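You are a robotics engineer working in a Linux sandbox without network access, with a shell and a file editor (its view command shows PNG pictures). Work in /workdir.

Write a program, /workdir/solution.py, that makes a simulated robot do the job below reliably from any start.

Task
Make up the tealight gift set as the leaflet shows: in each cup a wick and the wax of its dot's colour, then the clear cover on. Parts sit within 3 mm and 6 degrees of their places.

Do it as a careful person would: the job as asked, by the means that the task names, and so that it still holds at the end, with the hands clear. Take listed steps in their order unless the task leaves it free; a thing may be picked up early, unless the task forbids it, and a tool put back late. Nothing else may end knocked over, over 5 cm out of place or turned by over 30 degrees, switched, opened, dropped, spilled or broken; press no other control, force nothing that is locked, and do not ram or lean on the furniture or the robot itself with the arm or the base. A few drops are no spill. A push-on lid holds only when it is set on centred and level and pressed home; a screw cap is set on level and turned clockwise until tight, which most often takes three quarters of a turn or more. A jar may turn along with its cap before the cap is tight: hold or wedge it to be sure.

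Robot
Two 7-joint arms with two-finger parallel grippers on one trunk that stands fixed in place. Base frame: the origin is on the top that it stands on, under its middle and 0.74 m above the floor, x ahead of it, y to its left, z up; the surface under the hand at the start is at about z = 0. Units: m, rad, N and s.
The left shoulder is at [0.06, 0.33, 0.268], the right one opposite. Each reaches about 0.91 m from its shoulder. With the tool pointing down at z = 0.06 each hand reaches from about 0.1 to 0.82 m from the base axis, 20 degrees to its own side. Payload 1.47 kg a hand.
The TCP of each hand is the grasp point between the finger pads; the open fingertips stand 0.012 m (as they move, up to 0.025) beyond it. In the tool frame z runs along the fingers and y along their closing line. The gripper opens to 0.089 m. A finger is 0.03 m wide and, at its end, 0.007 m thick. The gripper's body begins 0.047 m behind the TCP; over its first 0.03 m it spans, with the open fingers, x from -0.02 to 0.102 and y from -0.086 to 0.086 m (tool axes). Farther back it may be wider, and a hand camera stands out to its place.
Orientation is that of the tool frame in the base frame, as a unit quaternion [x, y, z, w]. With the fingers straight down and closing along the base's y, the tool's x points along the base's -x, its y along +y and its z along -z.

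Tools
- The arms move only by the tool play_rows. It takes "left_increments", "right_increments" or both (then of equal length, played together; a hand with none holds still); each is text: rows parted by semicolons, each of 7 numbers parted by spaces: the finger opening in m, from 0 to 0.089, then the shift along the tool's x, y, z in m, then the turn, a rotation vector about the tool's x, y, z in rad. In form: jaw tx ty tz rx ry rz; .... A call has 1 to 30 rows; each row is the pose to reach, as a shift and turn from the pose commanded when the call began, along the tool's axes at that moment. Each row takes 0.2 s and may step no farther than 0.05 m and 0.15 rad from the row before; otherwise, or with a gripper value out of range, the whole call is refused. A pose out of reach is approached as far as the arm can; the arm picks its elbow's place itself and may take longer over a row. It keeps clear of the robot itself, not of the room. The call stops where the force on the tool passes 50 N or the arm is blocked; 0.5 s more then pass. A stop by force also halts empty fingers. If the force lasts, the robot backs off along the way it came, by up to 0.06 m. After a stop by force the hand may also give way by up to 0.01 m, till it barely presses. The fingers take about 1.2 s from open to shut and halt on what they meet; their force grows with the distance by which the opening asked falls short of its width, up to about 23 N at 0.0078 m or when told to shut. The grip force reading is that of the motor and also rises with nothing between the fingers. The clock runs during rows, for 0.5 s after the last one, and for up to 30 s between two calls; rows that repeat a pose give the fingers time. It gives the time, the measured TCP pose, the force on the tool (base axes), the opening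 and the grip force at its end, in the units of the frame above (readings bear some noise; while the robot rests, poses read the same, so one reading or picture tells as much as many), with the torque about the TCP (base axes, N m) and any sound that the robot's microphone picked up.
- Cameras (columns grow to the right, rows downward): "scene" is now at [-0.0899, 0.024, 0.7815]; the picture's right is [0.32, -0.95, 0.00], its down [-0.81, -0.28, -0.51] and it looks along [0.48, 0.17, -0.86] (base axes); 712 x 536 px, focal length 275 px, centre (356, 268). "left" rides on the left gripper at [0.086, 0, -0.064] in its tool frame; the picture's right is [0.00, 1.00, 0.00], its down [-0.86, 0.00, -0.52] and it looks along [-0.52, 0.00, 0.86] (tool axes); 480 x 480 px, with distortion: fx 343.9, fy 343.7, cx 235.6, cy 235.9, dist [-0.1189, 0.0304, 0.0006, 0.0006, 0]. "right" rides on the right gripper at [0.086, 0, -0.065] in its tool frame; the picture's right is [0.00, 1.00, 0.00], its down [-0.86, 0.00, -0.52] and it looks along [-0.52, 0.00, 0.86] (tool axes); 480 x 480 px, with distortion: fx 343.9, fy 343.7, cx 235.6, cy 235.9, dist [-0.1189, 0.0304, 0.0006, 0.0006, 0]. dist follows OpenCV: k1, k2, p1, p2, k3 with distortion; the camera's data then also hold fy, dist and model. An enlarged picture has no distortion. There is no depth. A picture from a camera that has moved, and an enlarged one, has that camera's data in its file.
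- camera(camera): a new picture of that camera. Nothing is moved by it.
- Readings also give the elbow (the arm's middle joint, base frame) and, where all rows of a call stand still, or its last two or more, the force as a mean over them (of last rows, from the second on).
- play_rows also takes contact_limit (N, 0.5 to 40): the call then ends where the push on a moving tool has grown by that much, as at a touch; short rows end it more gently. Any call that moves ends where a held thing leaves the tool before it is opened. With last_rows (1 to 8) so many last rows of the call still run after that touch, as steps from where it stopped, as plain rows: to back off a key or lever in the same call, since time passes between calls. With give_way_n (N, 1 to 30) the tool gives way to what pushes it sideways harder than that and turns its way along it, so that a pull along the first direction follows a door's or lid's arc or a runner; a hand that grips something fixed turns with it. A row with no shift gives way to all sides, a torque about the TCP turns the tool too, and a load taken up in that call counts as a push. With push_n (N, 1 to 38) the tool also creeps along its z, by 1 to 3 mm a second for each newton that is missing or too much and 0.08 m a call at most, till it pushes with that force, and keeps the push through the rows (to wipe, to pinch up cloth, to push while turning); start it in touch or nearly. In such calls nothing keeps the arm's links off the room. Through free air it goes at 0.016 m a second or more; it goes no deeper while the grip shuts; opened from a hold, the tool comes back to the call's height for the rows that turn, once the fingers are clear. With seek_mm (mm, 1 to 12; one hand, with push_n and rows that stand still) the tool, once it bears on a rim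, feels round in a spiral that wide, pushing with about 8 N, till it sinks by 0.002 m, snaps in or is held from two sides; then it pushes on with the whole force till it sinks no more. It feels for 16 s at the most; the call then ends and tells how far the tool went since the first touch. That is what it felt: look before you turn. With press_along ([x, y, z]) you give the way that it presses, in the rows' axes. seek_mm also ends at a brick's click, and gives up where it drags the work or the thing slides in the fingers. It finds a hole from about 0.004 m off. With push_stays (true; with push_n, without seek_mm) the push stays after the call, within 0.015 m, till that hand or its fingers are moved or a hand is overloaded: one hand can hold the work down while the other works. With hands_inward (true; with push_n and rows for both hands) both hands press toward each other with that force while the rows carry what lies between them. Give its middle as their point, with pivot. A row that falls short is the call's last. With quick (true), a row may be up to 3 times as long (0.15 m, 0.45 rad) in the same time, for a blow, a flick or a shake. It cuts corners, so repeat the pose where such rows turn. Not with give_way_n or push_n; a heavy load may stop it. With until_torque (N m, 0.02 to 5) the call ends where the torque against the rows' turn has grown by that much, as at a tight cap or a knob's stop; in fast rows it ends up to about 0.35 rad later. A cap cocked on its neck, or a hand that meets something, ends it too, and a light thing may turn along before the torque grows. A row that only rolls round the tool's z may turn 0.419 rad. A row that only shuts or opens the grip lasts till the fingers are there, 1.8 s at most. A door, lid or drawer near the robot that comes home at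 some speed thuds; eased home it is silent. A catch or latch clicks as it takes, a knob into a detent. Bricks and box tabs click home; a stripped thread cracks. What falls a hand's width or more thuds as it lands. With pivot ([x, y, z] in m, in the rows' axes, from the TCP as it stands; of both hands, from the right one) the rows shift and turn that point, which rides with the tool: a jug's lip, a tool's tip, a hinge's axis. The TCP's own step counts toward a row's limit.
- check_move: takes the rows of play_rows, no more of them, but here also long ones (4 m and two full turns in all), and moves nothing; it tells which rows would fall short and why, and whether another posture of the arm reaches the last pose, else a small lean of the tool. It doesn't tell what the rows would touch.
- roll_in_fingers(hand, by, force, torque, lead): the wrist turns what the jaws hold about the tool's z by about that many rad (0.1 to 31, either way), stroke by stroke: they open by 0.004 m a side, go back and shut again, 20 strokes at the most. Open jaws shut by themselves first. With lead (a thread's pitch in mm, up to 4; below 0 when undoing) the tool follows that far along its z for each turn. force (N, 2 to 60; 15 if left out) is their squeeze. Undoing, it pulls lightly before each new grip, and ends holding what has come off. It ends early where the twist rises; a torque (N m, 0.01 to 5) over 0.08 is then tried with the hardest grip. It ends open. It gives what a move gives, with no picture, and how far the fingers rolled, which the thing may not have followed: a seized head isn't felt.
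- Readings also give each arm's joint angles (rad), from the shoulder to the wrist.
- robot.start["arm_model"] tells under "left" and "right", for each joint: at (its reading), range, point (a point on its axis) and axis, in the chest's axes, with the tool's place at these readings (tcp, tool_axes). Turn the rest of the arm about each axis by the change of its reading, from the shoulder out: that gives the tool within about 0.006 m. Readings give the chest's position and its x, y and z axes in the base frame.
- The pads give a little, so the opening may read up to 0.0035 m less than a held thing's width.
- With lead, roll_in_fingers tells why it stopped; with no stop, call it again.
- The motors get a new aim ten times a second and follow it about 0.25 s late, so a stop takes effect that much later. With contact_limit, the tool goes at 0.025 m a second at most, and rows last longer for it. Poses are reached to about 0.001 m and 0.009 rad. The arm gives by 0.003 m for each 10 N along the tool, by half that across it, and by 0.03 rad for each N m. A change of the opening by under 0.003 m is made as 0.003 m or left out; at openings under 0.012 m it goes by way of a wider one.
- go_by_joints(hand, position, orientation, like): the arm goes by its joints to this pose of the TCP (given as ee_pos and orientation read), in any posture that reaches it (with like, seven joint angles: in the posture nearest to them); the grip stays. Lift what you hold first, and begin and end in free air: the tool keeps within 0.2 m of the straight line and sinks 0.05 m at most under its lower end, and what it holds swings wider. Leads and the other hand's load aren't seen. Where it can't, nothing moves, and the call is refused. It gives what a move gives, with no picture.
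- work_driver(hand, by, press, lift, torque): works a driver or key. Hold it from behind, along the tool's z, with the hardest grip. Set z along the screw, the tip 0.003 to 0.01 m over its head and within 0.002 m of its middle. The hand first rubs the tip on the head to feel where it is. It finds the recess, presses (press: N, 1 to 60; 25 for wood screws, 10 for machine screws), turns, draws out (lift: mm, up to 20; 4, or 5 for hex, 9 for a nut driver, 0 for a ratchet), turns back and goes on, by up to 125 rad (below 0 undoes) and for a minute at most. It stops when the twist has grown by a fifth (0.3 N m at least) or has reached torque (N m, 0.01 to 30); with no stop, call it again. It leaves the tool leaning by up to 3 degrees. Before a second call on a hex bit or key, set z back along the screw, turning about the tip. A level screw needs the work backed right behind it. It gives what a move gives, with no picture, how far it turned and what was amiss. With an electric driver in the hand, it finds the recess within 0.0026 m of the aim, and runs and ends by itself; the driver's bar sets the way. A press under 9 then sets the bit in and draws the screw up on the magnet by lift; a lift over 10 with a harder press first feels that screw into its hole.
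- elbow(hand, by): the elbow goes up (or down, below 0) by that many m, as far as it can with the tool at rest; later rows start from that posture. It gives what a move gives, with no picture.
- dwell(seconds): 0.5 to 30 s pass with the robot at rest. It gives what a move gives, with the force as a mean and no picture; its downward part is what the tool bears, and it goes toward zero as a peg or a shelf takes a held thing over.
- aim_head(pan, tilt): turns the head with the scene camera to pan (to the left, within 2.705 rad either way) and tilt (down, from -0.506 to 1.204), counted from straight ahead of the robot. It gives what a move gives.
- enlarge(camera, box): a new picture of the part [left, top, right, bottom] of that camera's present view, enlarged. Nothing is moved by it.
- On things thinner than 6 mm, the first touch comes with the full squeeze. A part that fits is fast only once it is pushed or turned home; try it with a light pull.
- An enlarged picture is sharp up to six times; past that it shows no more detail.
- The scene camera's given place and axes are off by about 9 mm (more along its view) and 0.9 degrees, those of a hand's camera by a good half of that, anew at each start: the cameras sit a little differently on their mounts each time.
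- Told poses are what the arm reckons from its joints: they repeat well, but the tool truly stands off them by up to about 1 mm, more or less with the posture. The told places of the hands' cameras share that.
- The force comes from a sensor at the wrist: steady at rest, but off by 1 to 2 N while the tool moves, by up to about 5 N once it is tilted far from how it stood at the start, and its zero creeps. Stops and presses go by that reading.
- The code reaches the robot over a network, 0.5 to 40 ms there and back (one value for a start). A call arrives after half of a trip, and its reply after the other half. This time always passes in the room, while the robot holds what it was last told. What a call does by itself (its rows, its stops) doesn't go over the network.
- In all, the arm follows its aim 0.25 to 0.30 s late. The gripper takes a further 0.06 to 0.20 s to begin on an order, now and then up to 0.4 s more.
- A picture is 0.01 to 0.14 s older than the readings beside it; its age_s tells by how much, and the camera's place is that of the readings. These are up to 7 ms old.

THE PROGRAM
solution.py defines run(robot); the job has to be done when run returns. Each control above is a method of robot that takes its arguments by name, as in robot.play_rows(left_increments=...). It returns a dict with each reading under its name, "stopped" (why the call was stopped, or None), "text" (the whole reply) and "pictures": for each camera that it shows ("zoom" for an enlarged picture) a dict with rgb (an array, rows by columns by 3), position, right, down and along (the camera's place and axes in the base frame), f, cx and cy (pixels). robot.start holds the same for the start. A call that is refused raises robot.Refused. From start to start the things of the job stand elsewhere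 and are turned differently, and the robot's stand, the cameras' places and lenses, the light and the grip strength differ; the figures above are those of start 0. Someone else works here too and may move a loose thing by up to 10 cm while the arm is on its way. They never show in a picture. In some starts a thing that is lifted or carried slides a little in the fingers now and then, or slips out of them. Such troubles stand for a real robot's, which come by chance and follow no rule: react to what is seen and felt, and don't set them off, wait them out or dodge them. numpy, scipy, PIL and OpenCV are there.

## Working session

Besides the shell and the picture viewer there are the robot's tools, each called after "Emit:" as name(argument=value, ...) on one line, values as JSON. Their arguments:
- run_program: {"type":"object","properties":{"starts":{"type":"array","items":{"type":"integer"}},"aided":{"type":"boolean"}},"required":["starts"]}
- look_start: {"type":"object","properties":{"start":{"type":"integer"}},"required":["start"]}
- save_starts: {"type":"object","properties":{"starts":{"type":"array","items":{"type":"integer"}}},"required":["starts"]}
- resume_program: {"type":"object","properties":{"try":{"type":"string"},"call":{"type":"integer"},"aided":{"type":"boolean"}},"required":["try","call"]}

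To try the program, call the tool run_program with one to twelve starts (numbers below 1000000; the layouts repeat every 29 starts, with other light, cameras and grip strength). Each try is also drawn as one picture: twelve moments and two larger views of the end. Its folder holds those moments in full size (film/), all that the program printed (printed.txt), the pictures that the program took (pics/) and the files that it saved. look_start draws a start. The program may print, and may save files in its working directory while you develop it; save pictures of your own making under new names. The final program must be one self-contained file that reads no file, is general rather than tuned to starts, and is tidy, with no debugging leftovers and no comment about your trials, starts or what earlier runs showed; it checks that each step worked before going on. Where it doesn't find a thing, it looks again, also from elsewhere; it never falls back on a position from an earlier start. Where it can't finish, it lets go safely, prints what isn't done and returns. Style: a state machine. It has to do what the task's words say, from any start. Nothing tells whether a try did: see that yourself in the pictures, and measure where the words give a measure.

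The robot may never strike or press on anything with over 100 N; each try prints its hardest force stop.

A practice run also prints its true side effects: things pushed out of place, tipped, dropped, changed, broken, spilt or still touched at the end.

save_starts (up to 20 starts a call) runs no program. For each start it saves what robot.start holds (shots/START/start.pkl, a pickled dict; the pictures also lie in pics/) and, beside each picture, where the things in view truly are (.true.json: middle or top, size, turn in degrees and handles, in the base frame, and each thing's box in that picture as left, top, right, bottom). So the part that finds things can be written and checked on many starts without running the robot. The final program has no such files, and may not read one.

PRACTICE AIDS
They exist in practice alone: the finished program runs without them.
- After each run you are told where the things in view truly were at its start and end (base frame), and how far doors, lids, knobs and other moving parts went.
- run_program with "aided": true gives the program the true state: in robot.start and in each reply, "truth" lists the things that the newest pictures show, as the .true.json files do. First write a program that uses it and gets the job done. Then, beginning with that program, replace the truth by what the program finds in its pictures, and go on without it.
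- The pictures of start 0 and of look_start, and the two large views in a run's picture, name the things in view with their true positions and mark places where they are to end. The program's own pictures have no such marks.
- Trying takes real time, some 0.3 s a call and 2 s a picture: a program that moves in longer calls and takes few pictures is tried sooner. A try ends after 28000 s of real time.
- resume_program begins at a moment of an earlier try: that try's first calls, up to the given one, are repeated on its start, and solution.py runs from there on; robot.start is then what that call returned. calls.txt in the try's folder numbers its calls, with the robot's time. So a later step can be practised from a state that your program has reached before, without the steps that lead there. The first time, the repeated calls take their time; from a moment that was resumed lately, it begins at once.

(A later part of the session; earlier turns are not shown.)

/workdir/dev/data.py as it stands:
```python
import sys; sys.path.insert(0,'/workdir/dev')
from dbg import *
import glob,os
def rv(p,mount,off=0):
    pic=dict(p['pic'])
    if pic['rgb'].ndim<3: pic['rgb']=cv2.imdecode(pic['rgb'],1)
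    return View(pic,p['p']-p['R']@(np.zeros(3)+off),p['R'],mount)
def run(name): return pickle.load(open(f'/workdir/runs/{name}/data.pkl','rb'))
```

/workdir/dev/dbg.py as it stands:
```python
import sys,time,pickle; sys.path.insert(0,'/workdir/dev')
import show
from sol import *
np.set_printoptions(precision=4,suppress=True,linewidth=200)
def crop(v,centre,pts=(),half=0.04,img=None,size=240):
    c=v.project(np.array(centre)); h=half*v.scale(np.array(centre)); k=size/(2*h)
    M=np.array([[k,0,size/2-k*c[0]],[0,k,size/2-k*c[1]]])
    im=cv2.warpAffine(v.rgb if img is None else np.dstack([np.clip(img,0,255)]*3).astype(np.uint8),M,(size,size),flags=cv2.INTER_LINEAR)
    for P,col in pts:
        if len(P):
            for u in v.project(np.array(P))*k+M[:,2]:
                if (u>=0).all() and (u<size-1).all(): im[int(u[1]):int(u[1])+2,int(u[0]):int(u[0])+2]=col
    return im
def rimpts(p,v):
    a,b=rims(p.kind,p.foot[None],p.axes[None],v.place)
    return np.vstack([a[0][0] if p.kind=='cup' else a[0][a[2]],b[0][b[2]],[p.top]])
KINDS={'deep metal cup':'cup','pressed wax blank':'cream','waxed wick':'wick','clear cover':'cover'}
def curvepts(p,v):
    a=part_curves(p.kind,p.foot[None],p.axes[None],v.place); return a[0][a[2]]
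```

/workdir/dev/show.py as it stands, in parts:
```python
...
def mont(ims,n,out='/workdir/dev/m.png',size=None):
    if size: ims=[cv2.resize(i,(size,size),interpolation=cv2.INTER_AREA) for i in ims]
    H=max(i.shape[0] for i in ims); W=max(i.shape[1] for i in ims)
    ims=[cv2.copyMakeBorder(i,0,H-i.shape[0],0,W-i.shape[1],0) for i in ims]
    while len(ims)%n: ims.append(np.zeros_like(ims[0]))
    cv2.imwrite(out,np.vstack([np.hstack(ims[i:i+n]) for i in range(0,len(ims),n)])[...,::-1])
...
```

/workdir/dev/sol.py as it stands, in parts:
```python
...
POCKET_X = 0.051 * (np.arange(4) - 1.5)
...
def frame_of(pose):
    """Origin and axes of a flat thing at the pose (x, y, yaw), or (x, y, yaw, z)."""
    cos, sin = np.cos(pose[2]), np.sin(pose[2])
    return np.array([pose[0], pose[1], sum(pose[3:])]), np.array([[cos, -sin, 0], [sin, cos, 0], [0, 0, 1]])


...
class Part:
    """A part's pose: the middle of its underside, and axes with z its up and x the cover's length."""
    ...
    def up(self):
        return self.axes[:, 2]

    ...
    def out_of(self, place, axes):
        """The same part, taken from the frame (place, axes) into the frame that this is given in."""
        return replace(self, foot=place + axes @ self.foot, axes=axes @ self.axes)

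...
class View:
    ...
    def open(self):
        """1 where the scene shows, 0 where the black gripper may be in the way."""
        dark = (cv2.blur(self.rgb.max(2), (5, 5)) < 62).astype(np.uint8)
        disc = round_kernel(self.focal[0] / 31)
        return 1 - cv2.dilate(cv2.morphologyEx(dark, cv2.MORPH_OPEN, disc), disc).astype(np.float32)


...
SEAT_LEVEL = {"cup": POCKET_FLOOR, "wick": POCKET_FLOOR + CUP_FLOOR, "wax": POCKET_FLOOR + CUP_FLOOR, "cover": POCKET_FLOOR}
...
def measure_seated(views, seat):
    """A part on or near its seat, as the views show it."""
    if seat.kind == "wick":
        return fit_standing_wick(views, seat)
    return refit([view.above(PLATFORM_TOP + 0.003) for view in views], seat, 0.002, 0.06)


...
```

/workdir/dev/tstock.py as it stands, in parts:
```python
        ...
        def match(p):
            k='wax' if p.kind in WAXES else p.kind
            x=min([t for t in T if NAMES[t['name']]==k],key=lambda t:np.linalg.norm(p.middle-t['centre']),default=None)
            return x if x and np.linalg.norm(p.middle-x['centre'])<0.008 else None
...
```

```bash
cd /workdir; cat > dev/lg.py <<'EOF'
import sys,re
# usage: lg.py run pattern  -> lines matching pattern with the step
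for name in sys.argv[2:]:
    step=''; print('==',name)
    for l in open(f'/workdir/runs/{name}/log.txt'):
        m=re.match(r"\[(\w+)\] (None|\('\w+', \w+\)) call (\d+)",l)
        if m: step=m[1][:4]+re.sub(r"[(', )]",'',m[2])+'#'+m[3]
        if re.search(sys.argv[1],l): print(step,re.sub(r'\s+',' ',l).replace(' up[0. 0. 1.]','').replace('[ ','[')[:int(__import__('os').environ.get('W',230))])
EOF
python3 dev/lg.py 'verify |inserted|sought|travel|SETB|stop:|Trace' 013_start126 013_start116
```

```text
== 013_start126
caliNone#39  travel to [0.2395 0.174 0.1181] left [-0.0002 0.0006 0.0007 -0.0027 0.0009 -0.0052] q [-0.17 -1.08 0.94 2.91 0.86 1.23 0.99] plan [0.69 -0.71 0.03 2.97 0.02 0.88 1.66] ["left joints allow a turn about the tool's z of: [5.585, -2.
caliNone#39  travel to [0.1839 0.1572 0.112 ] left [0.0001 0.0002 -0.0005 0.0003 -0.0018 0.0092] q [-0.11 -1.32 1.34 2.69 0.75 1.51 1.74] plan [0.79 -0.39 0.43 2.76 -0.14 1.16 2.6 ] ["left joints allow a turn about the tool's z of: [5.76, -1.
locacup3#66  travel to [0.326 0.4806 0.1252] left [0.0001 0.0004 -0.0002 0.004 0. 0.004 ] q [-1.64 -0.89 1.12 2.69 0.87 1.13 1.95] plan [-0.57 -0.41 0.06 2.76 0.03 0.79 2.6 ] ["left joints allow a turn about the tool's z of: [6.283, -1.222]"]
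insecup3#89  #93 play_rows stop: stopped in row 6 (left hand): the force on the tool changed by as much as was asked; the commanded pose now lies on the row's line [] p [0.1182, 0.2044, 0.0523] F [-0.3, 0.3, 0.8] w 0.0405 
insecup3#89  inserted [-0.0002 -0.0007 0.0004] [0. 0. 0.] 
vericup3#96  verify 0.834 <cup [117. 205.7 25.9] up[0.02 -0.01 1. ] t1 s0.92 err[-0. -0.3 -0.1] t0> [-0.1085 -1.0782 0.4977] 
insecup2#127  #131 play_rows stop: stopped in row 7 (left hand): the force on the tool changed by as much as was asked; the commanded pose now lies on the row's line [] p [0.1714, 0.1925, 0.0509] F [0.0, 0.6, 1.1] w 0.0405 
insecup2#127  inserted [0.0005 -0.0003 0.0003] [0. 0. 0.] 
vericup2#134  verify 0.670 <cup [166.9 195. 26.3] up[0.01 -0.02 1. ] t1 s0.89 err[-0.1 -0. 0.3] t0> [0.0875 -0.4194 0.4487] 
insecup1#165  #169 play_rows stop: stopped in row 6 (left hand): the force on the tool changed by as much as was asked; the commanded pose now lies on the row's line [] p [0.2189, 0.1822, 0.0512] F [0.1, 0.3, 0.9] w 0.04 
insecup1#165  inserted [0.0005 -0.0004 0.0003] [0. 0. 0.] 
vericup1#172  verify 0.752 <cup [216.4 183.5 25.9] up[0.01 -0.02 1. ] t1 s0.99 err[-0.6 0.5 -0.1] t0> [-0.0518 -0.4346 0.608 ] 
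insecup0#203  #207 play_rows stop: stopped in row 6 (left hand): the force on the tool changed by as much as was asked; the commanded pose now lies on the row's line [] p [0.2714, 0.1718, 0.0534] F [-0.2, 0.2, 1.5] w 0.0405 
insecup0#203  inserted [-0.0001 -0.0001 0.002 ] [0. 0. 0.] 
vericup0#210  verify 0.767 <cup [265.6 171.4 26.2] up[0.02 0.01 1. ] t1 s0.99 err[-0.4 -0.6 0.2] t0> [-0.4223 -0.3298 0.4606] 
insewick3#246  #250 play_rows stop: stopped in row 5 (left hand): the force on the tool changed by as much as was asked; the commanded pose now lies on the row's line [] p [0.1202, 0.1994, 0.0675] F [-0.3, -0.1, 0.7] w 0.0024 
insewick3#246  inserted [-0.0008 -0.0004 -0.0003] [0. 0. 0.] 
veriwick3#253  verify 0.808 <wick [115.9 205.3 37.8] up[-0.04 -0.03 1. ] t3 s0.58 err[-1.1 -0.7 -0.2] t0> [-2.4447 -1.993 -0.3375] 
insewick2#288  #292 play_rows stop: stopped in row 5 (left hand): the force on the tool changed by as much as was asked; the commanded pose now lies on the row's line [] p [0.1717, 0.1901, 0.0682] F [-0.4, -0.3, 1.0] w 0.0024 
insewick2#288  inserted [-0.0001 -0.0001 -0.0005] [0. 0. 0.] 
veriwick2#295  verify 0.773 <wick [166.5 196.1 37.9] up[-0.01 0.04 1. ] t2 s0.65 err[-0.5 0.1 -0.1] t0> [-0.7346 1.512 0.0277] 
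insewick1#328  #332 play_rows stop: stopped in row 5 (left hand): the force on the tool changed by as much as was asked; the commanded pose now lies on the row's line [] p [0.2184, 0.1815, 0.0684] F [-0.4, -0.1, 1.1] w 0.0024 
insewick1#328  inserted [0.0004 0.001 -0.0005] [0. 0. 0.] 
veriwick1#335  verify 0.769 <wick [216.4 184.1 38.3] up[-0.02 0.07 1. ] t4 s0.59 err[-0.6 0.1 0.3] t0> [-0.4863 1.9404 -0.1692] 
set_wick0#368  #371 play_rows stop: stopped in row 9 (left hand): the force on the tool changed by as much as was asked; the commanded pose now lies on the row's line [] p [0.307, 0.4213, 0.0439] F [-0.2, -0.5, 1.1] w 0.0024 
insewick0#399  #403 play_rows stop: stopped in row 5 (left hand): the force on the tool changed by as much as was asked; the commanded pose now lies on the row's line [] p [0.2664, 0.1721, 0.0683] F [-0.5, -0.1, 1.3] w 0.0024 
insewick0#399  inserted [0.0001 -0.0001 -0.0005] [0. 0. 0.] 
veriwick0#406  verify 0.736 <wick [265.6 171.8 38.5] up[0.01 0.02 1. ] t1 s0.61 err[-1.4 -0.2 0.5] t0> [-0.1366 0.1668 0.5288] 
locawax3#416  travel to [0.1896 0.059 0.1277] left [0.0005 -0.0005 0.0002 0.0028 -0.0028 0.0014] q [-0.04 -0.99 1.13 2.69 0.93 1.22 1.96] plan [0.93 -0.44 0.21 2.77 0.12 0.81 2.6 ] ["left joints allow a turn about the tool's z of: [6.283, -1.2
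insewax3#438  #444 play_rows stop: stopped in row 8 (left hand): the force on the tool changed by as much as was asked; the commanded pose now lies on the row's line [] p [0.1237, 0.1996, 0.0607] F [-0.3, -0.5, 1.3] w 0.0359 
insewax3#438  inserted [0.0002 -0.0007 0.0025] [-0.0024 -0.002 0. ] 
veriwax3#447  verify 0.815 <teal [117.8 205.3 31.6] up[-0. 0. 1.] t0 s0.98 err[-0.2 -0.7 0.6] t0> [0.4604 -0.7717 0.1705] 
graswax2#463  travel to [0.2622 0.0962 0.1022] left [0.0002 0.0002 -0.0003 -0.001 0.0042 0.0021] q [-0.23 -0.86 1.13 2.8 1.09 0.99 1.82] plan [0.89 -0.42 -0.07 2.89 0.09 0.54 2.54] ["left joints allow a turn about the tool's z of: [6.283, -1.3
insewax2#480  #486 play_rows stop: stopped in row 9 (left hand): the force on the tool changed by as much as was asked; the commanded pose now lies on the row's line [] p [0.1713, 0.1929, 0.0623] F [0.1, -0.5, 1.1] w 0.0359 
insewax2#480  inserted [0.0002 -0.0003 -0.0003] [-0.0007 0.0015 0. ] 
veriwax2#489  verify 0.813 <purple [167.6 194.7 31. ] up[0.01 0. 1. ] t1 s0.98 err[-0.4 -0.3 -0. ] t0> [0.78 -0.7082 0.0415] 
insewax1#521  #527 play_rows stop: stopped in row 9 (left hand): the force on the tool changed by as much as was asked; the commanded pose now lies on the row's line [] p [0.2196, 0.1829, 0.0598] F [-0.2, -0.5, 1.0] w 0.0359 
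insewax1#521  inserted [0.0006 -0.0004 -0.0005] [-0.0005 0.0019 0. ] 
veriwax1#530  verify 0.824 <cream [217.2 183.4 30.9] up[0.01 -0. 1. ] t1 s0.90 err[-0.8 0.4 -0.1] t0> [0.7739 -0.4312 -0.038 ] 
insewax0#563  #569 play_rows stop: stopped in row 9 (left hand): the force on the tool changed by as much as was asked; the commanded pose now lies on the row's line [] p [0.2665, 0.1721, 0.0594] F [-0.6, 0.4, 2.0] w 0.0359 
insewax0#563  inserted [0.0004 -0.0003 -0.0007] [-0.0001 0.0002 0. ] 
veriwax0#572  verify 0.606 <pink [265.9 172.1 30.7] up[0.01 -0.01 1. ] t1 s0.93 err[-1.1 0.1 -0.3] t0> [0.0834 -0.2748 -0.0604] 
insecoverNone#603  #607 play_rows stop: stopped in row 7 (left hand): the force on the tool changed by as much as was asked; the commanded pose now lies on the row's line [] p [0.1973, 0.1879, 0.0635] F [-0.9, -0.5, 1.2] w 0.0532 
insecoverNone#603  inserted [-0.0006 -0.0004 -0.0001] [0. 0. 0.] 
vericoverNone#610  verify 0.427 <cover [191.9 189.6 38.4] up[-0. -0.01 1. ] t1 s0.73 err[-1.1 0.6 -0.6] t0> [0.7351 -0.3971 -0.8082] 
== 013_start116
caliNone#38  travel to [0.2614 0.2276 0.112 ] left [0.0002 0.0008 -0.0001 -0.0056 0.005 0.0006] q [-0.21 -0.92 1.15 2.84 0.42 1.09 1.74] plan [0.83 -0.45 0.01 2.84 -0.45 1.1 2.47] ["left joints allow a turn about the tool's z of: [5.585, -1.9
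grascup3#70  !! SETBACK the part has been moved w 0.0524 
survcup3#79  travel to [0.27 -0.1506 0.1945] left [-0. -0.0002 -0.0004 0.0046 0.0022 0.0054] q [-0.6 -0.89 1.43 2.19 1.38 1.16 -1.33] plan [2.4 -0.01 -1.27 2.29 0.41 0.47 -0.78] ["left joints allow a turn about the tool's z of: [1.745, -1.571
insecup3#132  #136 play_rows stop: stopped in row 7 (left hand): the force on the tool changed by as much as was asked; the commanded pose now lies on the row's line [] p [0.1928, 0.2558, 0.053] F [0.1, 0.3, 0.3] w 0.0403 
insecup3#132  inserted [0. 0.0003 -0.0002] [0. 0. 0.] 
vericup3#139  verify 0.912 <cup [190.2 257.3 25.7] up[0.01 -0. 1. ] t1 s0.97 err[0.2 0.3 -0.3] t0> [-0.349 0.3619 0.3788] 
locacup2#149  travel to [0.4063 0.4047 0.1252] left [-0.0009 0.0008 0.0001 0. 0. 0.0045] q [-1.53 -0.76 1.26 2.54 0.84 1.07 0.19] plan [-0.17 -0.23 -0.04 2.6 -0.01 0.76 0.84] ["left joints allow a turn about the tool's z of: [3.665, -3.142]"] 
locacup2#149  travel to [0.3825 0.3984 0.1252] left [-0.0005 0.0002 -0.0007 0.0005 0.0019 0.0016] q [-1.58 -1.14 1.25 2.59 1.08 1.37 1.57] plan [-0.22 -0.32 0.01 2.68 0. 0.77 2.41] ["left joints allow a turn about the tool's z of: [5.236, -1.5
insecup2#171  #175 play_rows stop: stopped in row 6 (left hand): the force on the tool changed by as much as was asked; the commanded pose now lies on the row's line [] p [0.2466, 0.2655, 0.0514] F [-0.2, 0.9, 1.1] w 0.0403 
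insecup2#171  inserted [0.0004 0.0008 0.0003] [0. 0. 0.] 
vericup2#178  verify 0.821 <cup [240.9 265.4 26. ] up[0.01 -0.01 1. ] t1 s0.95 err[-0.1 0.4 0. ] t0> [0.0716 0.5062 0.4884] 
insecup1#209  #213 play_rows stop: stopped in row 7 (left hand): the force on the tool changed by as much as was asked; the commanded pose now lies on the row's line [] p [0.2937, 0.273, 0.0515] F [-0.2, 0.4, 0.1] w 0.0403 
insecup1#209  inserted [-0.0005 -0. 0.0005] [0. 0. 0.] 
vericup1#216  verify 0.786 <cup [290.9 273.3 25.5] up[-0. -0.02 1. ] t1 s0.78 err[-0.1 1.3 -0.5] t0> [-0.3025 0.1676 0.2083] 
locacup0#226  travel to [0.2653 0.4371 0.1252] left [-0.0002 -0.0002 0. 0.0014 0.0042 0. ] q [-1.37 -1.14 0.92 2.91 0.86 1.29 0.39] plan [-0.46 -0.76 -0.02 2.98 -0.02 0.93 1.1 ] ["left joints allow a turn about the tool's z of: [5.061, -2.967]
insecup0#249  #253 play_rows stop: stopped in row 7 (left hand): the force on the tool changed by as much as was asked; the commanded pose now lies on the row's line [] p [0.3447, 0.2821, 0.0515] F [-0.3, 0.5, 0.7] w 0.0403 
insecup0#249  inserted [-0.0005 -0.0003 0.0009] [0. 0. 0.] 
vericup0#256  verify 0.807 <cup [341. 280.2 26.1] up[-0. -0.02 1. ] t1 s0.98 err[0. 0.2 0.1] t0> [-0.5758 -0.3502 0.4976] 
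graswick3#274  #285 play_rows stop: stopped in row 3 (left hand): the held thing left the tool; the commanded pose is now the measured one [] p [0.2885, 0.5746, 0.1136] F [-0.1, 0.6, 0.4] w 0.0 
graswick3#274  !! SETBACK the move was cut short w 0.0 
insewick3#341  #345 play_rows stop: stopped in row 5 (left hand): the force on the tool changed by as much as was asked; the commanded pose now lies on the row's line [] p [0.1998, 0.2548, 0.0674] F [-0.3, 0.5, 0.5] w 0.0025 
insewick3#341  inserted [-0.0004 0.0006 -0.0008] [0. 0. 0.] 
veriwick3#348  verify 0.812 <wick [189.9 257. 38. ] up[-0.02 0.01 1. ] t1 s0.66 err[-2.1 0. -0. ] t0> [-0.6429 0.1693 0.5858] 
insewick2#383  #387 play_rows stop: stopped in row 5 (left hand): the force on the tool changed by as much as was asked; the commanded pose now lies on the row's line [] p [0.2465, 0.2641, 0.0676] F [-0.3, 0.5, 0.9] w 0.0025 
insewick2#383  inserted [-0.0004 -0.0006 0.0001] [0. 0. 0.] 
veriwick2#390  verify 0.741 <wick [240.8 263.8 38.4] up[0.03 -0.03 1. ] t3 s0.61 err[0.8 -0.2 0.4] t0> [0.6346 -1.7363 0.4438] 
insewick1#424  #428 play_rows stop: stopped in row 5 (left hand): the force on the tool changed by as much as was asked; the commanded pose now lies on the row's line [] p [0.2928, 0.2705, 0.0697] F [-0.1, 0.6, 1.2] w 0.0025 
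insewick1#424  inserted [0.0001 0.0004 0.0008] [0. 0. 0.] 
veriwick1#431  verify 0.781 <wick [292.4 273.4 37.8] up[0.04 0.06 1. ] t4 s0.63 err[0.4 1.4 -0.2] t0> [1.8648 2.0069 -0.2639] 
graswick0#450  travel to [0.2806 0.5778 0.1092] left [-0.0001 -0.0005 -0.0003 -0.0017 0.001 0.0017] q [0.4 -0.8 -1.25 2.63 -0.9 1.04 -1.21] plan [-0.83 -0.27 -0.02 2.7 -0.01 0.71 -1.89] ["left joints allow a turn about the tool's z of: [2.094, 
insewick0#467  #471 play_rows stop: stopped in row 5 (left hand): the force on the tool changed by as much as was asked; the commanded pose now lies on the row's line [] p [0.3421, 0.2826, 0.069] F [0.1, 0.2, 0.7] w 0.0025 
insewick0#467  inserted [0.0007 0.0001 -0.0004] [0. 0. 0.] 
veriwick0#474  verify 0.797 <wick [343.2 279.5 37.3] up[0.12 -0.03 0.99] t7 s0.59 err[1.2 -0.5 -0.7] t0> [3.85 -2.0174 -0.5998] 
insewax3#506  #512 play_rows stop: stopped in row 8 (left hand): the force on the tool changed by as much as was asked; the commanded pose now lies on the row's line [] p [0.2008, 0.2536, 0.0602] F [0.0, 0.6, 1.1] w 0.036 
insewax3#506  inserted [0.0005 -0.0004 0.0017] [-0.0006 0.0002 0. ] 
veriwax3#515  verify 0.795 <teal [191.1 256.7 30.3] up[0. 0.01 1. ] t1 s0.98 err[-0.9 -0.3 -0.7] t0> [0.7115 -0.3565 -0.3416] 
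insewax2#549  #555 play_rows stop: stopped in row 9 (left hand): the force on the tool changed by as much as was asked; the commanded pose now lies on the row's line [] p [0.2467, 0.2651, 0.0627] F [0.2, 0.2, 1.0] w 0.036 
insewax2#549  inserted [0.0007 0.0001 -0.0004] [0.0006 -0.0017 0. ] 
veriwax2#558  verify 0.747 <purple [241.3 265. 30.5] up[0.01 0. 1. ] t1 s0.99 err[-0.7 -0. -0.5] t0> [0.8969 0.146 0.0319] 
insewax1#590  #596 play_rows stop: stopped in row 9 (left hand): the force on the tool changed by as much as was asked; the commanded pose now lies on the row's line [] p [0.294, 0.2732, 0.0602] F [0.1, 0.8, 1.3] w 0.0357 
insewax1#590  inserted [0. -0.0004 -0.0005] [0.0019 0.002 0. ] 
veriwax1#599  verify 0.769 <cream [291.1 272.8 30.6] up[-0. -0.02 1. ] t1 s0.95 err[0.1 0.8 -0.4] t0> [-0.001 -0.2714 -0.0638] 
insewax0#630  #636 play_rows stop: stopped in row 9 (left hand): the force on the tool changed by as much as was asked; the commanded pose now lies on the row's line [] p [0.3409, 0.2808, 0.0607] F [0.2, 0.6, 1.1] w 0.0357 
insewax0#630  inserted [-0.0001 0.0002 -0.0007] [0.0038 -0.002 0. ] 
veriwax0#639  verify 0.823 <pink [340.9 281.3 31. ] up[0. -0.01 1. ] t1 s0.96 err[-0.1 0.3 -0. ] t0> [-0.7076 0.3956 -0.0054] 
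```

```bash
cd /workdir && W=300 python3 dev/lg.py 'located <wick|pick .*wick|SETB|set down|touched|Trace|close look|loose|held <wick' 013_start117 | cut -c1-300; python3 - <<'EOF'
import re,collections
for name in ('013_start126',):
    L=[re.match(r"\[(\w+)\].*call (\d+) clock (\d+) real (\d+) cpu (\d+)",l) for l in open(f'/workdir/runs/{name}/log.txt')]; L=[m for m in L if m]
    T=collections.defaultdict(lambda:[0]*4)
    for a,b in zip(L,L[1:]):
        for i in range(4): T[a[1]][i]+=int(b[i+2])-int(a[i+2])
    print(dict(T))
EOF
```

```text
== 013_start117
seekNone#56  close look <wick [429.5 439.1 28. ] t0 s0.70 err[-0.5 0.1 0. ] t0> [<wick [429.7 439.8 28. ] t0 s0.83 err[-0.3 0.8 0. ] t0>, <wick [429.7 440.1 28. ] t0 s0.83 err[-0.3 1.1 0. ] t0>, <wick [429.6 439.9 28. ] t0 s0.83 err[-0.4 0.9 0. ] t0>, <wick [429.7 446. 25.7] up[0.01 0.39 0.92] t23 s
seekNone#56  close look <wick [183. 734.9 14.7] up[0.02 -1. -0.09] t95 s0.59> [<wick [185.8 735.7 5.5] up[-0.97 -0.06 -0.23] t103 s0.19>, <wick [218.9 640.6 16.6] up[0.84 -0.02 0.54] t57 s0.28>, <wick [215.9 672.1 20.7] up[0.82 0. 0.57] t56 s0.24>, <wick [190.4 786.2 7.6] up[-0.81 0.47 -0.34] t110 s
seekNone#56  close look <wick [251.1 475.8 20.1] up[0. 0.53 0.85] t32 s0.58 err[0.1 -2.2 1.1] t39> [<wick [250.8 477. 19.9] up[-0.04 0.57 0.82] t35 s0.77 err[-0.2 -1. 0.9] t39>, <wick [251. 477. 19.9] up[-0.04 0.57 0.82] t35 s0.77 err[-0. -1. 0.9] t39>, <wick [293.7 471.9 16.6] up[0.07 0.84 0.54] t5
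seekNone#56  loose 13 missing [] ['<purple [299.1 -56.9 18.5] up[0. 0.43 0.9 ] t25 s1.00 err[0.1 0.1 -0.5] t28>', '<cream [315.4 -207.5 23.1] up[0.12 0.01 0.99] t7 s1.01 err[-0.6 0.5 2.1] t0>', '<wick [466.3 295.1 5.3] up[0.99 -0.03 -0.11] t97 s0.77 err[-0.7 0.1 1.3] t99>', '<wick [250.8 477. 19.9] 
locawick0#238  located <wick [429.7 439.9 28. ] t0 s0.82 err[-0.3 0.9 0. ] t0> <wick [429.8 439.2 28. ] t0 s0.79 err[-0.2 0.2 0. ] t0> 
graswick0#247  pick [0.4319 0.4378 0.059 ] [-0.1057 0.1057 -0.9888] 0.034 <wick [1.6 0. 31.1] up[-0.15 0. -0.99] t171 s0.82> 
carrwick0#258  held <wick [1.3 0. 31.6] up[-0.15 -0. -0.99] t171 s0.82> <wick [1.1 0. 31.3] up[-0.15 0. -0.99] t172 s0.97> world <wick [172.6 134.9 100.1] t0 s0.82 err[0.6 -0.1 0.1] t0><wick [172.5 135. 100.4] up[-0. 0. 1.] t0 s0.97 err[0.5 0. 0.4] t0> 
locawick1#279  located <wick [250.9 477.5 19.7] up[-0.03 0.59 0.81] t36 s0.77 err[-0.1 -0.5 0.7] t39> <wick [250.8 478. 19.6] up[-0.02 0.61 0.79] t38 s0.85 err[-0.2 -0. 0.6] t39> 
graswick1#289  pick [0.2513 0.4674 0.0441] [-0.0052 0.1154 -0.9933] 1.162 <wick [-7.2 0. 25.3] up[-0.68 -0. -0.73] t137 s0.77> 
set_wick1#302  set down [0.353 0.3529 0.045 ] [-0.4953 -0.286 -0.8203] 0.448 <wick [335. 342.5 28.9] up[-0.12 -0.07 0.99] t8 s0.77> 
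set_wick1#302  touched [0.0004 -0.0002 0. ] 
locawick1#309  located <wick [337.6 343.4 28. ] t0 s0.89 err[-0.4 0.4 0. ] t0> <wick [337.4 343.2 28. ] t0 s0.85 err[-0.6 0.2 0. ] t0> 
graswick1#319  pick [0.3376 0.3434 0.0592] [0. 0. -1.] 0.021 <wick [0. 0. 31.2] up[0. 0. -1.] t180 s0.89> 
carrwick1#330  held <wick [0.2 0. 31.6] up[-0. -0. -1.] t180 s0.89> <wick [0.2 0.1 31.4] up[-0. 0. -1.] t180 s0.91> world <wick [224.2 128.3 99.2] up[-0. 0. 1.] t0 s0.89 err[0.2 0.3 0.2] t0><wick [224.1 128.2 99.4] up[-0. -0. 1.] t0 s0.91 err[0.1 0.2 0.4] t0> 
locawick2#351  located <wick [293.3 472.2 15.9] up[-0.04 0.87 0.5 ] t60 s0.81 err[-0.7 -3.8 -1.1] t51> <wick [293.2 475.6 17.1] up[-0.03 0.81 0.58] t55 s0.87 err[-0.8 -0.4 0.1] t51> 
graswick2#359  pick [0.2936 0.4669 0.0396] [-0.0073 0.1478 -0.989 ] 0.880 <wick [-1.7 -0. 24.2] up[-0.93 -0. -0.36] t111 s0.81> 
set_wick2#370  set down [0.3325 0.3072 0.0448] [0. 0.7064 -0.7078] 1.173 <wick [332.5 325. 29.4] up[0. 0.41 0.91] t24 s0.81> 
set_wick2#370  touched [0.0001 -0.0002 -0.0039] 
locawick2#376  located <wick [332.8 321.3 28. ] t0 s0.79 err[-0.2 0.3 0. ] t0> <wick [332. 321.1 28. ] t0 s0.79 err[-1. 0.1 0. ] t0> 
graswick2#386  pick [0.3328 0.3213 0.0592] [0. 0. -1.] 0.022 <wick [0. 0. 31.2] up[0. 0. -1.] t180 s0.79> 
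carrwick2#397  held <wick [-0.9 0. 30.9] up[-0. -0. -1.] t180 s0.79> <wick [-3.4 0.2 33.1] up[-0.03 0. -1. ] t178 s0.97> world <wick [274.1 123.7 97.8] up[0.01 0. 1. ] t0 s0.79 err[-0.9 -0.3 -0.2] t0><wick [274.6 126.2 95.6] up[0.01 0.03 1. ] t2 s0.97 err[-0.4 2.2 -2.4] t0> 
locawick3#418  located <wick [466.7 295.2 5.7] up[0.99 -0.05 -0.09] t95 s0.85 err[-0.3 0.2 1.7] t99> <wick [466.7 295.3 4.9] up[0.99 -0.02 -0.13] t98 s0.84 err[-0.3 0.3 0.9] t99> 
graswick3#428  pick [0.4668 0.2952 0.0282] [0.1376 -0.0064 -0.9905] 0.731 <wick [3.2 0. 22.3] up[-0.97 0. 0.23] t77 s0.85> 
set_wick3#442  set down [0.3383 0.38 0.0353] [-0.0678 0. -0.9977] 3.649 <wick [340. 380. 13.4] up[-0.99 0. -0.16] t99 s0.85> 
set_wick3#442  touched [0.0003 0.0007 0.0023] 
locawick3#450  located <wick [340.3 380.8 15.5] up[-1. -0.03 -0.05] t93 s0.88 err[-0.7 0.8 2.5] t99> <wick [340.1 380.6 13.7] up[-0.99 -0.01 -0.15] t98 s0.91 err[-0.9 0.6 0.7] t99> 
graswick3#460  pick [0.3354 0.3806 0.0376] [0.269 0.007 -0.9631] 1.103 <wick [1.3 -0. 22.6] up[0.98 -0. -0.22] t103 s0.88> 
graswick3#460  !! SETBACK the fingers missed the part w 0.0 
seekwick3#508  loose 6 missing [] ['<pink [261.7 -175. 22.8] up[-0.08 0.07 0.99] t6 s0.96 err[0.7 0. 1.8] t0>', '<purple [299.6 -57.1 18.9] up[-0.01 0.46 0.89] t27 s0.99 err[0.6 -0.1 -0.1] t28>', '<wick [341.8 380. 13.7] up[-0.99 -0.09 -0.15] t98 s0.84 err[-0.2 0. 0.7] t99>'] 
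locawick3#508  located <wick [342.4 380. 14.7] up[-0.99 -0.08 -0.1 ] t95 s0.84 err[0.4 -0. 1.7] t99> <wick [340.6 379.6 13.9] up[-0.99 -0.09 -0.13] t98 s0.90 err[-1.4 -0.4 0.9] t99> 
graswick3#516  pick [0.3338 0.3793 0.036 ] [0.165 0.0126 -0.9862] 1.204 <wick [-5. 0. 22.5] up[1. -0. -0.07] t94 s0.84> 
graswick3#516  !! SETBACK the fingers missed the part w 0.0 
seekwick3#560  loose 6 missing [] ['<purple [299.3 -56.9 19.4] up[-0.05 0.5 0.87] t30 s0.97 err[0.3 0.1 0.4] t28>', '<wick [340.5 380.4 13.8] up[-0.99 -0.08 -0.14] t98 s0.81 err[-1.5 0.4 0.8] t99>'] 
locawick3#560  located <wick [342.3 380.5 14.5] up[-0.99 -0.11 -0.11] t96 s0.90 err[0.3 0.5 1.5] t99> <wick [342.5 380.6 14.6] up[-0.99 -0.09 -0.1 ] t96 s0.92 err[0.5 0.6 1.6] t99> 
graswick3#568  pick [0.3336 0.3795 0.0357] [0.1743 0.019 -0.9845] 1.395 <wick [-5. 0. 22.5] up[1. -0. -0.07] t94 s0.90> 
graswick3#568  !! SETBACK the fingers missed the part w 0.0 
{'make_room': [5, 9, 11, 0], 'survey': [34, 57, 73, 1], 'calibrate': [18, 31, 44, 6], 'take_stock': [0, 0, 35, 22], 'seek_wicks': [9, 49, 62, 11], 'locate': [101, 171, 238, 15], 'grasp': [160, 302, 464, 66], 'carry': [57, 88, 185, 13], 'insert': [99, 147, 232, 0], 'verify': [129, 133, 192, 15], 'set_down': [6, 12, 16, 0]}
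```

```bash
cd /workdir && cat > dev/tver3.py <<'EOF'
from data import *
np.set_printoptions(precision=1)
def cases(names,layers=('wick',)):
    for name in names:
        D=run(name); mount=D['mount']
        for d,e in zip(D['data'],D['data'][1:]):
            if d['state']=='verify' and len(d['pics'])==4 and d['step'][0] in layers:
                yield name,d,[rv(p,mount) for p in d['pics'][1::2]],e['holder'],[t for p in d['pics'] for t in p['truth']]
def seat_of(d,h,layer):
    return Part(d['colours'][d['step'][1]] if layer=='wax' else layer,np.array([POCKET_X[d['step'][1]],0,SEAT_LEVEL[layer]])).out_of(*frame_of(h))
if __name__=='__main__':
    ims=[]
    for name,d,V,h,T in cases(sys.argv[1:]):
        f=measure_seated(V,seat_of(d,h,'wick')); print(V[0].size,f.score,np.degrees(f.tilt))
        ims+=[crop(v,f.middle,[([f.foot,f.top],(255,0,0))],half=0.025,size=330) for v in V]
    show.mont(ims,4)
EOF
python3 dev/tver3.py 013_start116
```

```text
[480 480] 0.6405443538147038 1.0557028252339624
[480 480] 0.601418065140668 2.648107833485362
[480 480] 0.66439513218931 5.314678108640175
[480 480] 0.5928891689286202 7.284299868923991
```

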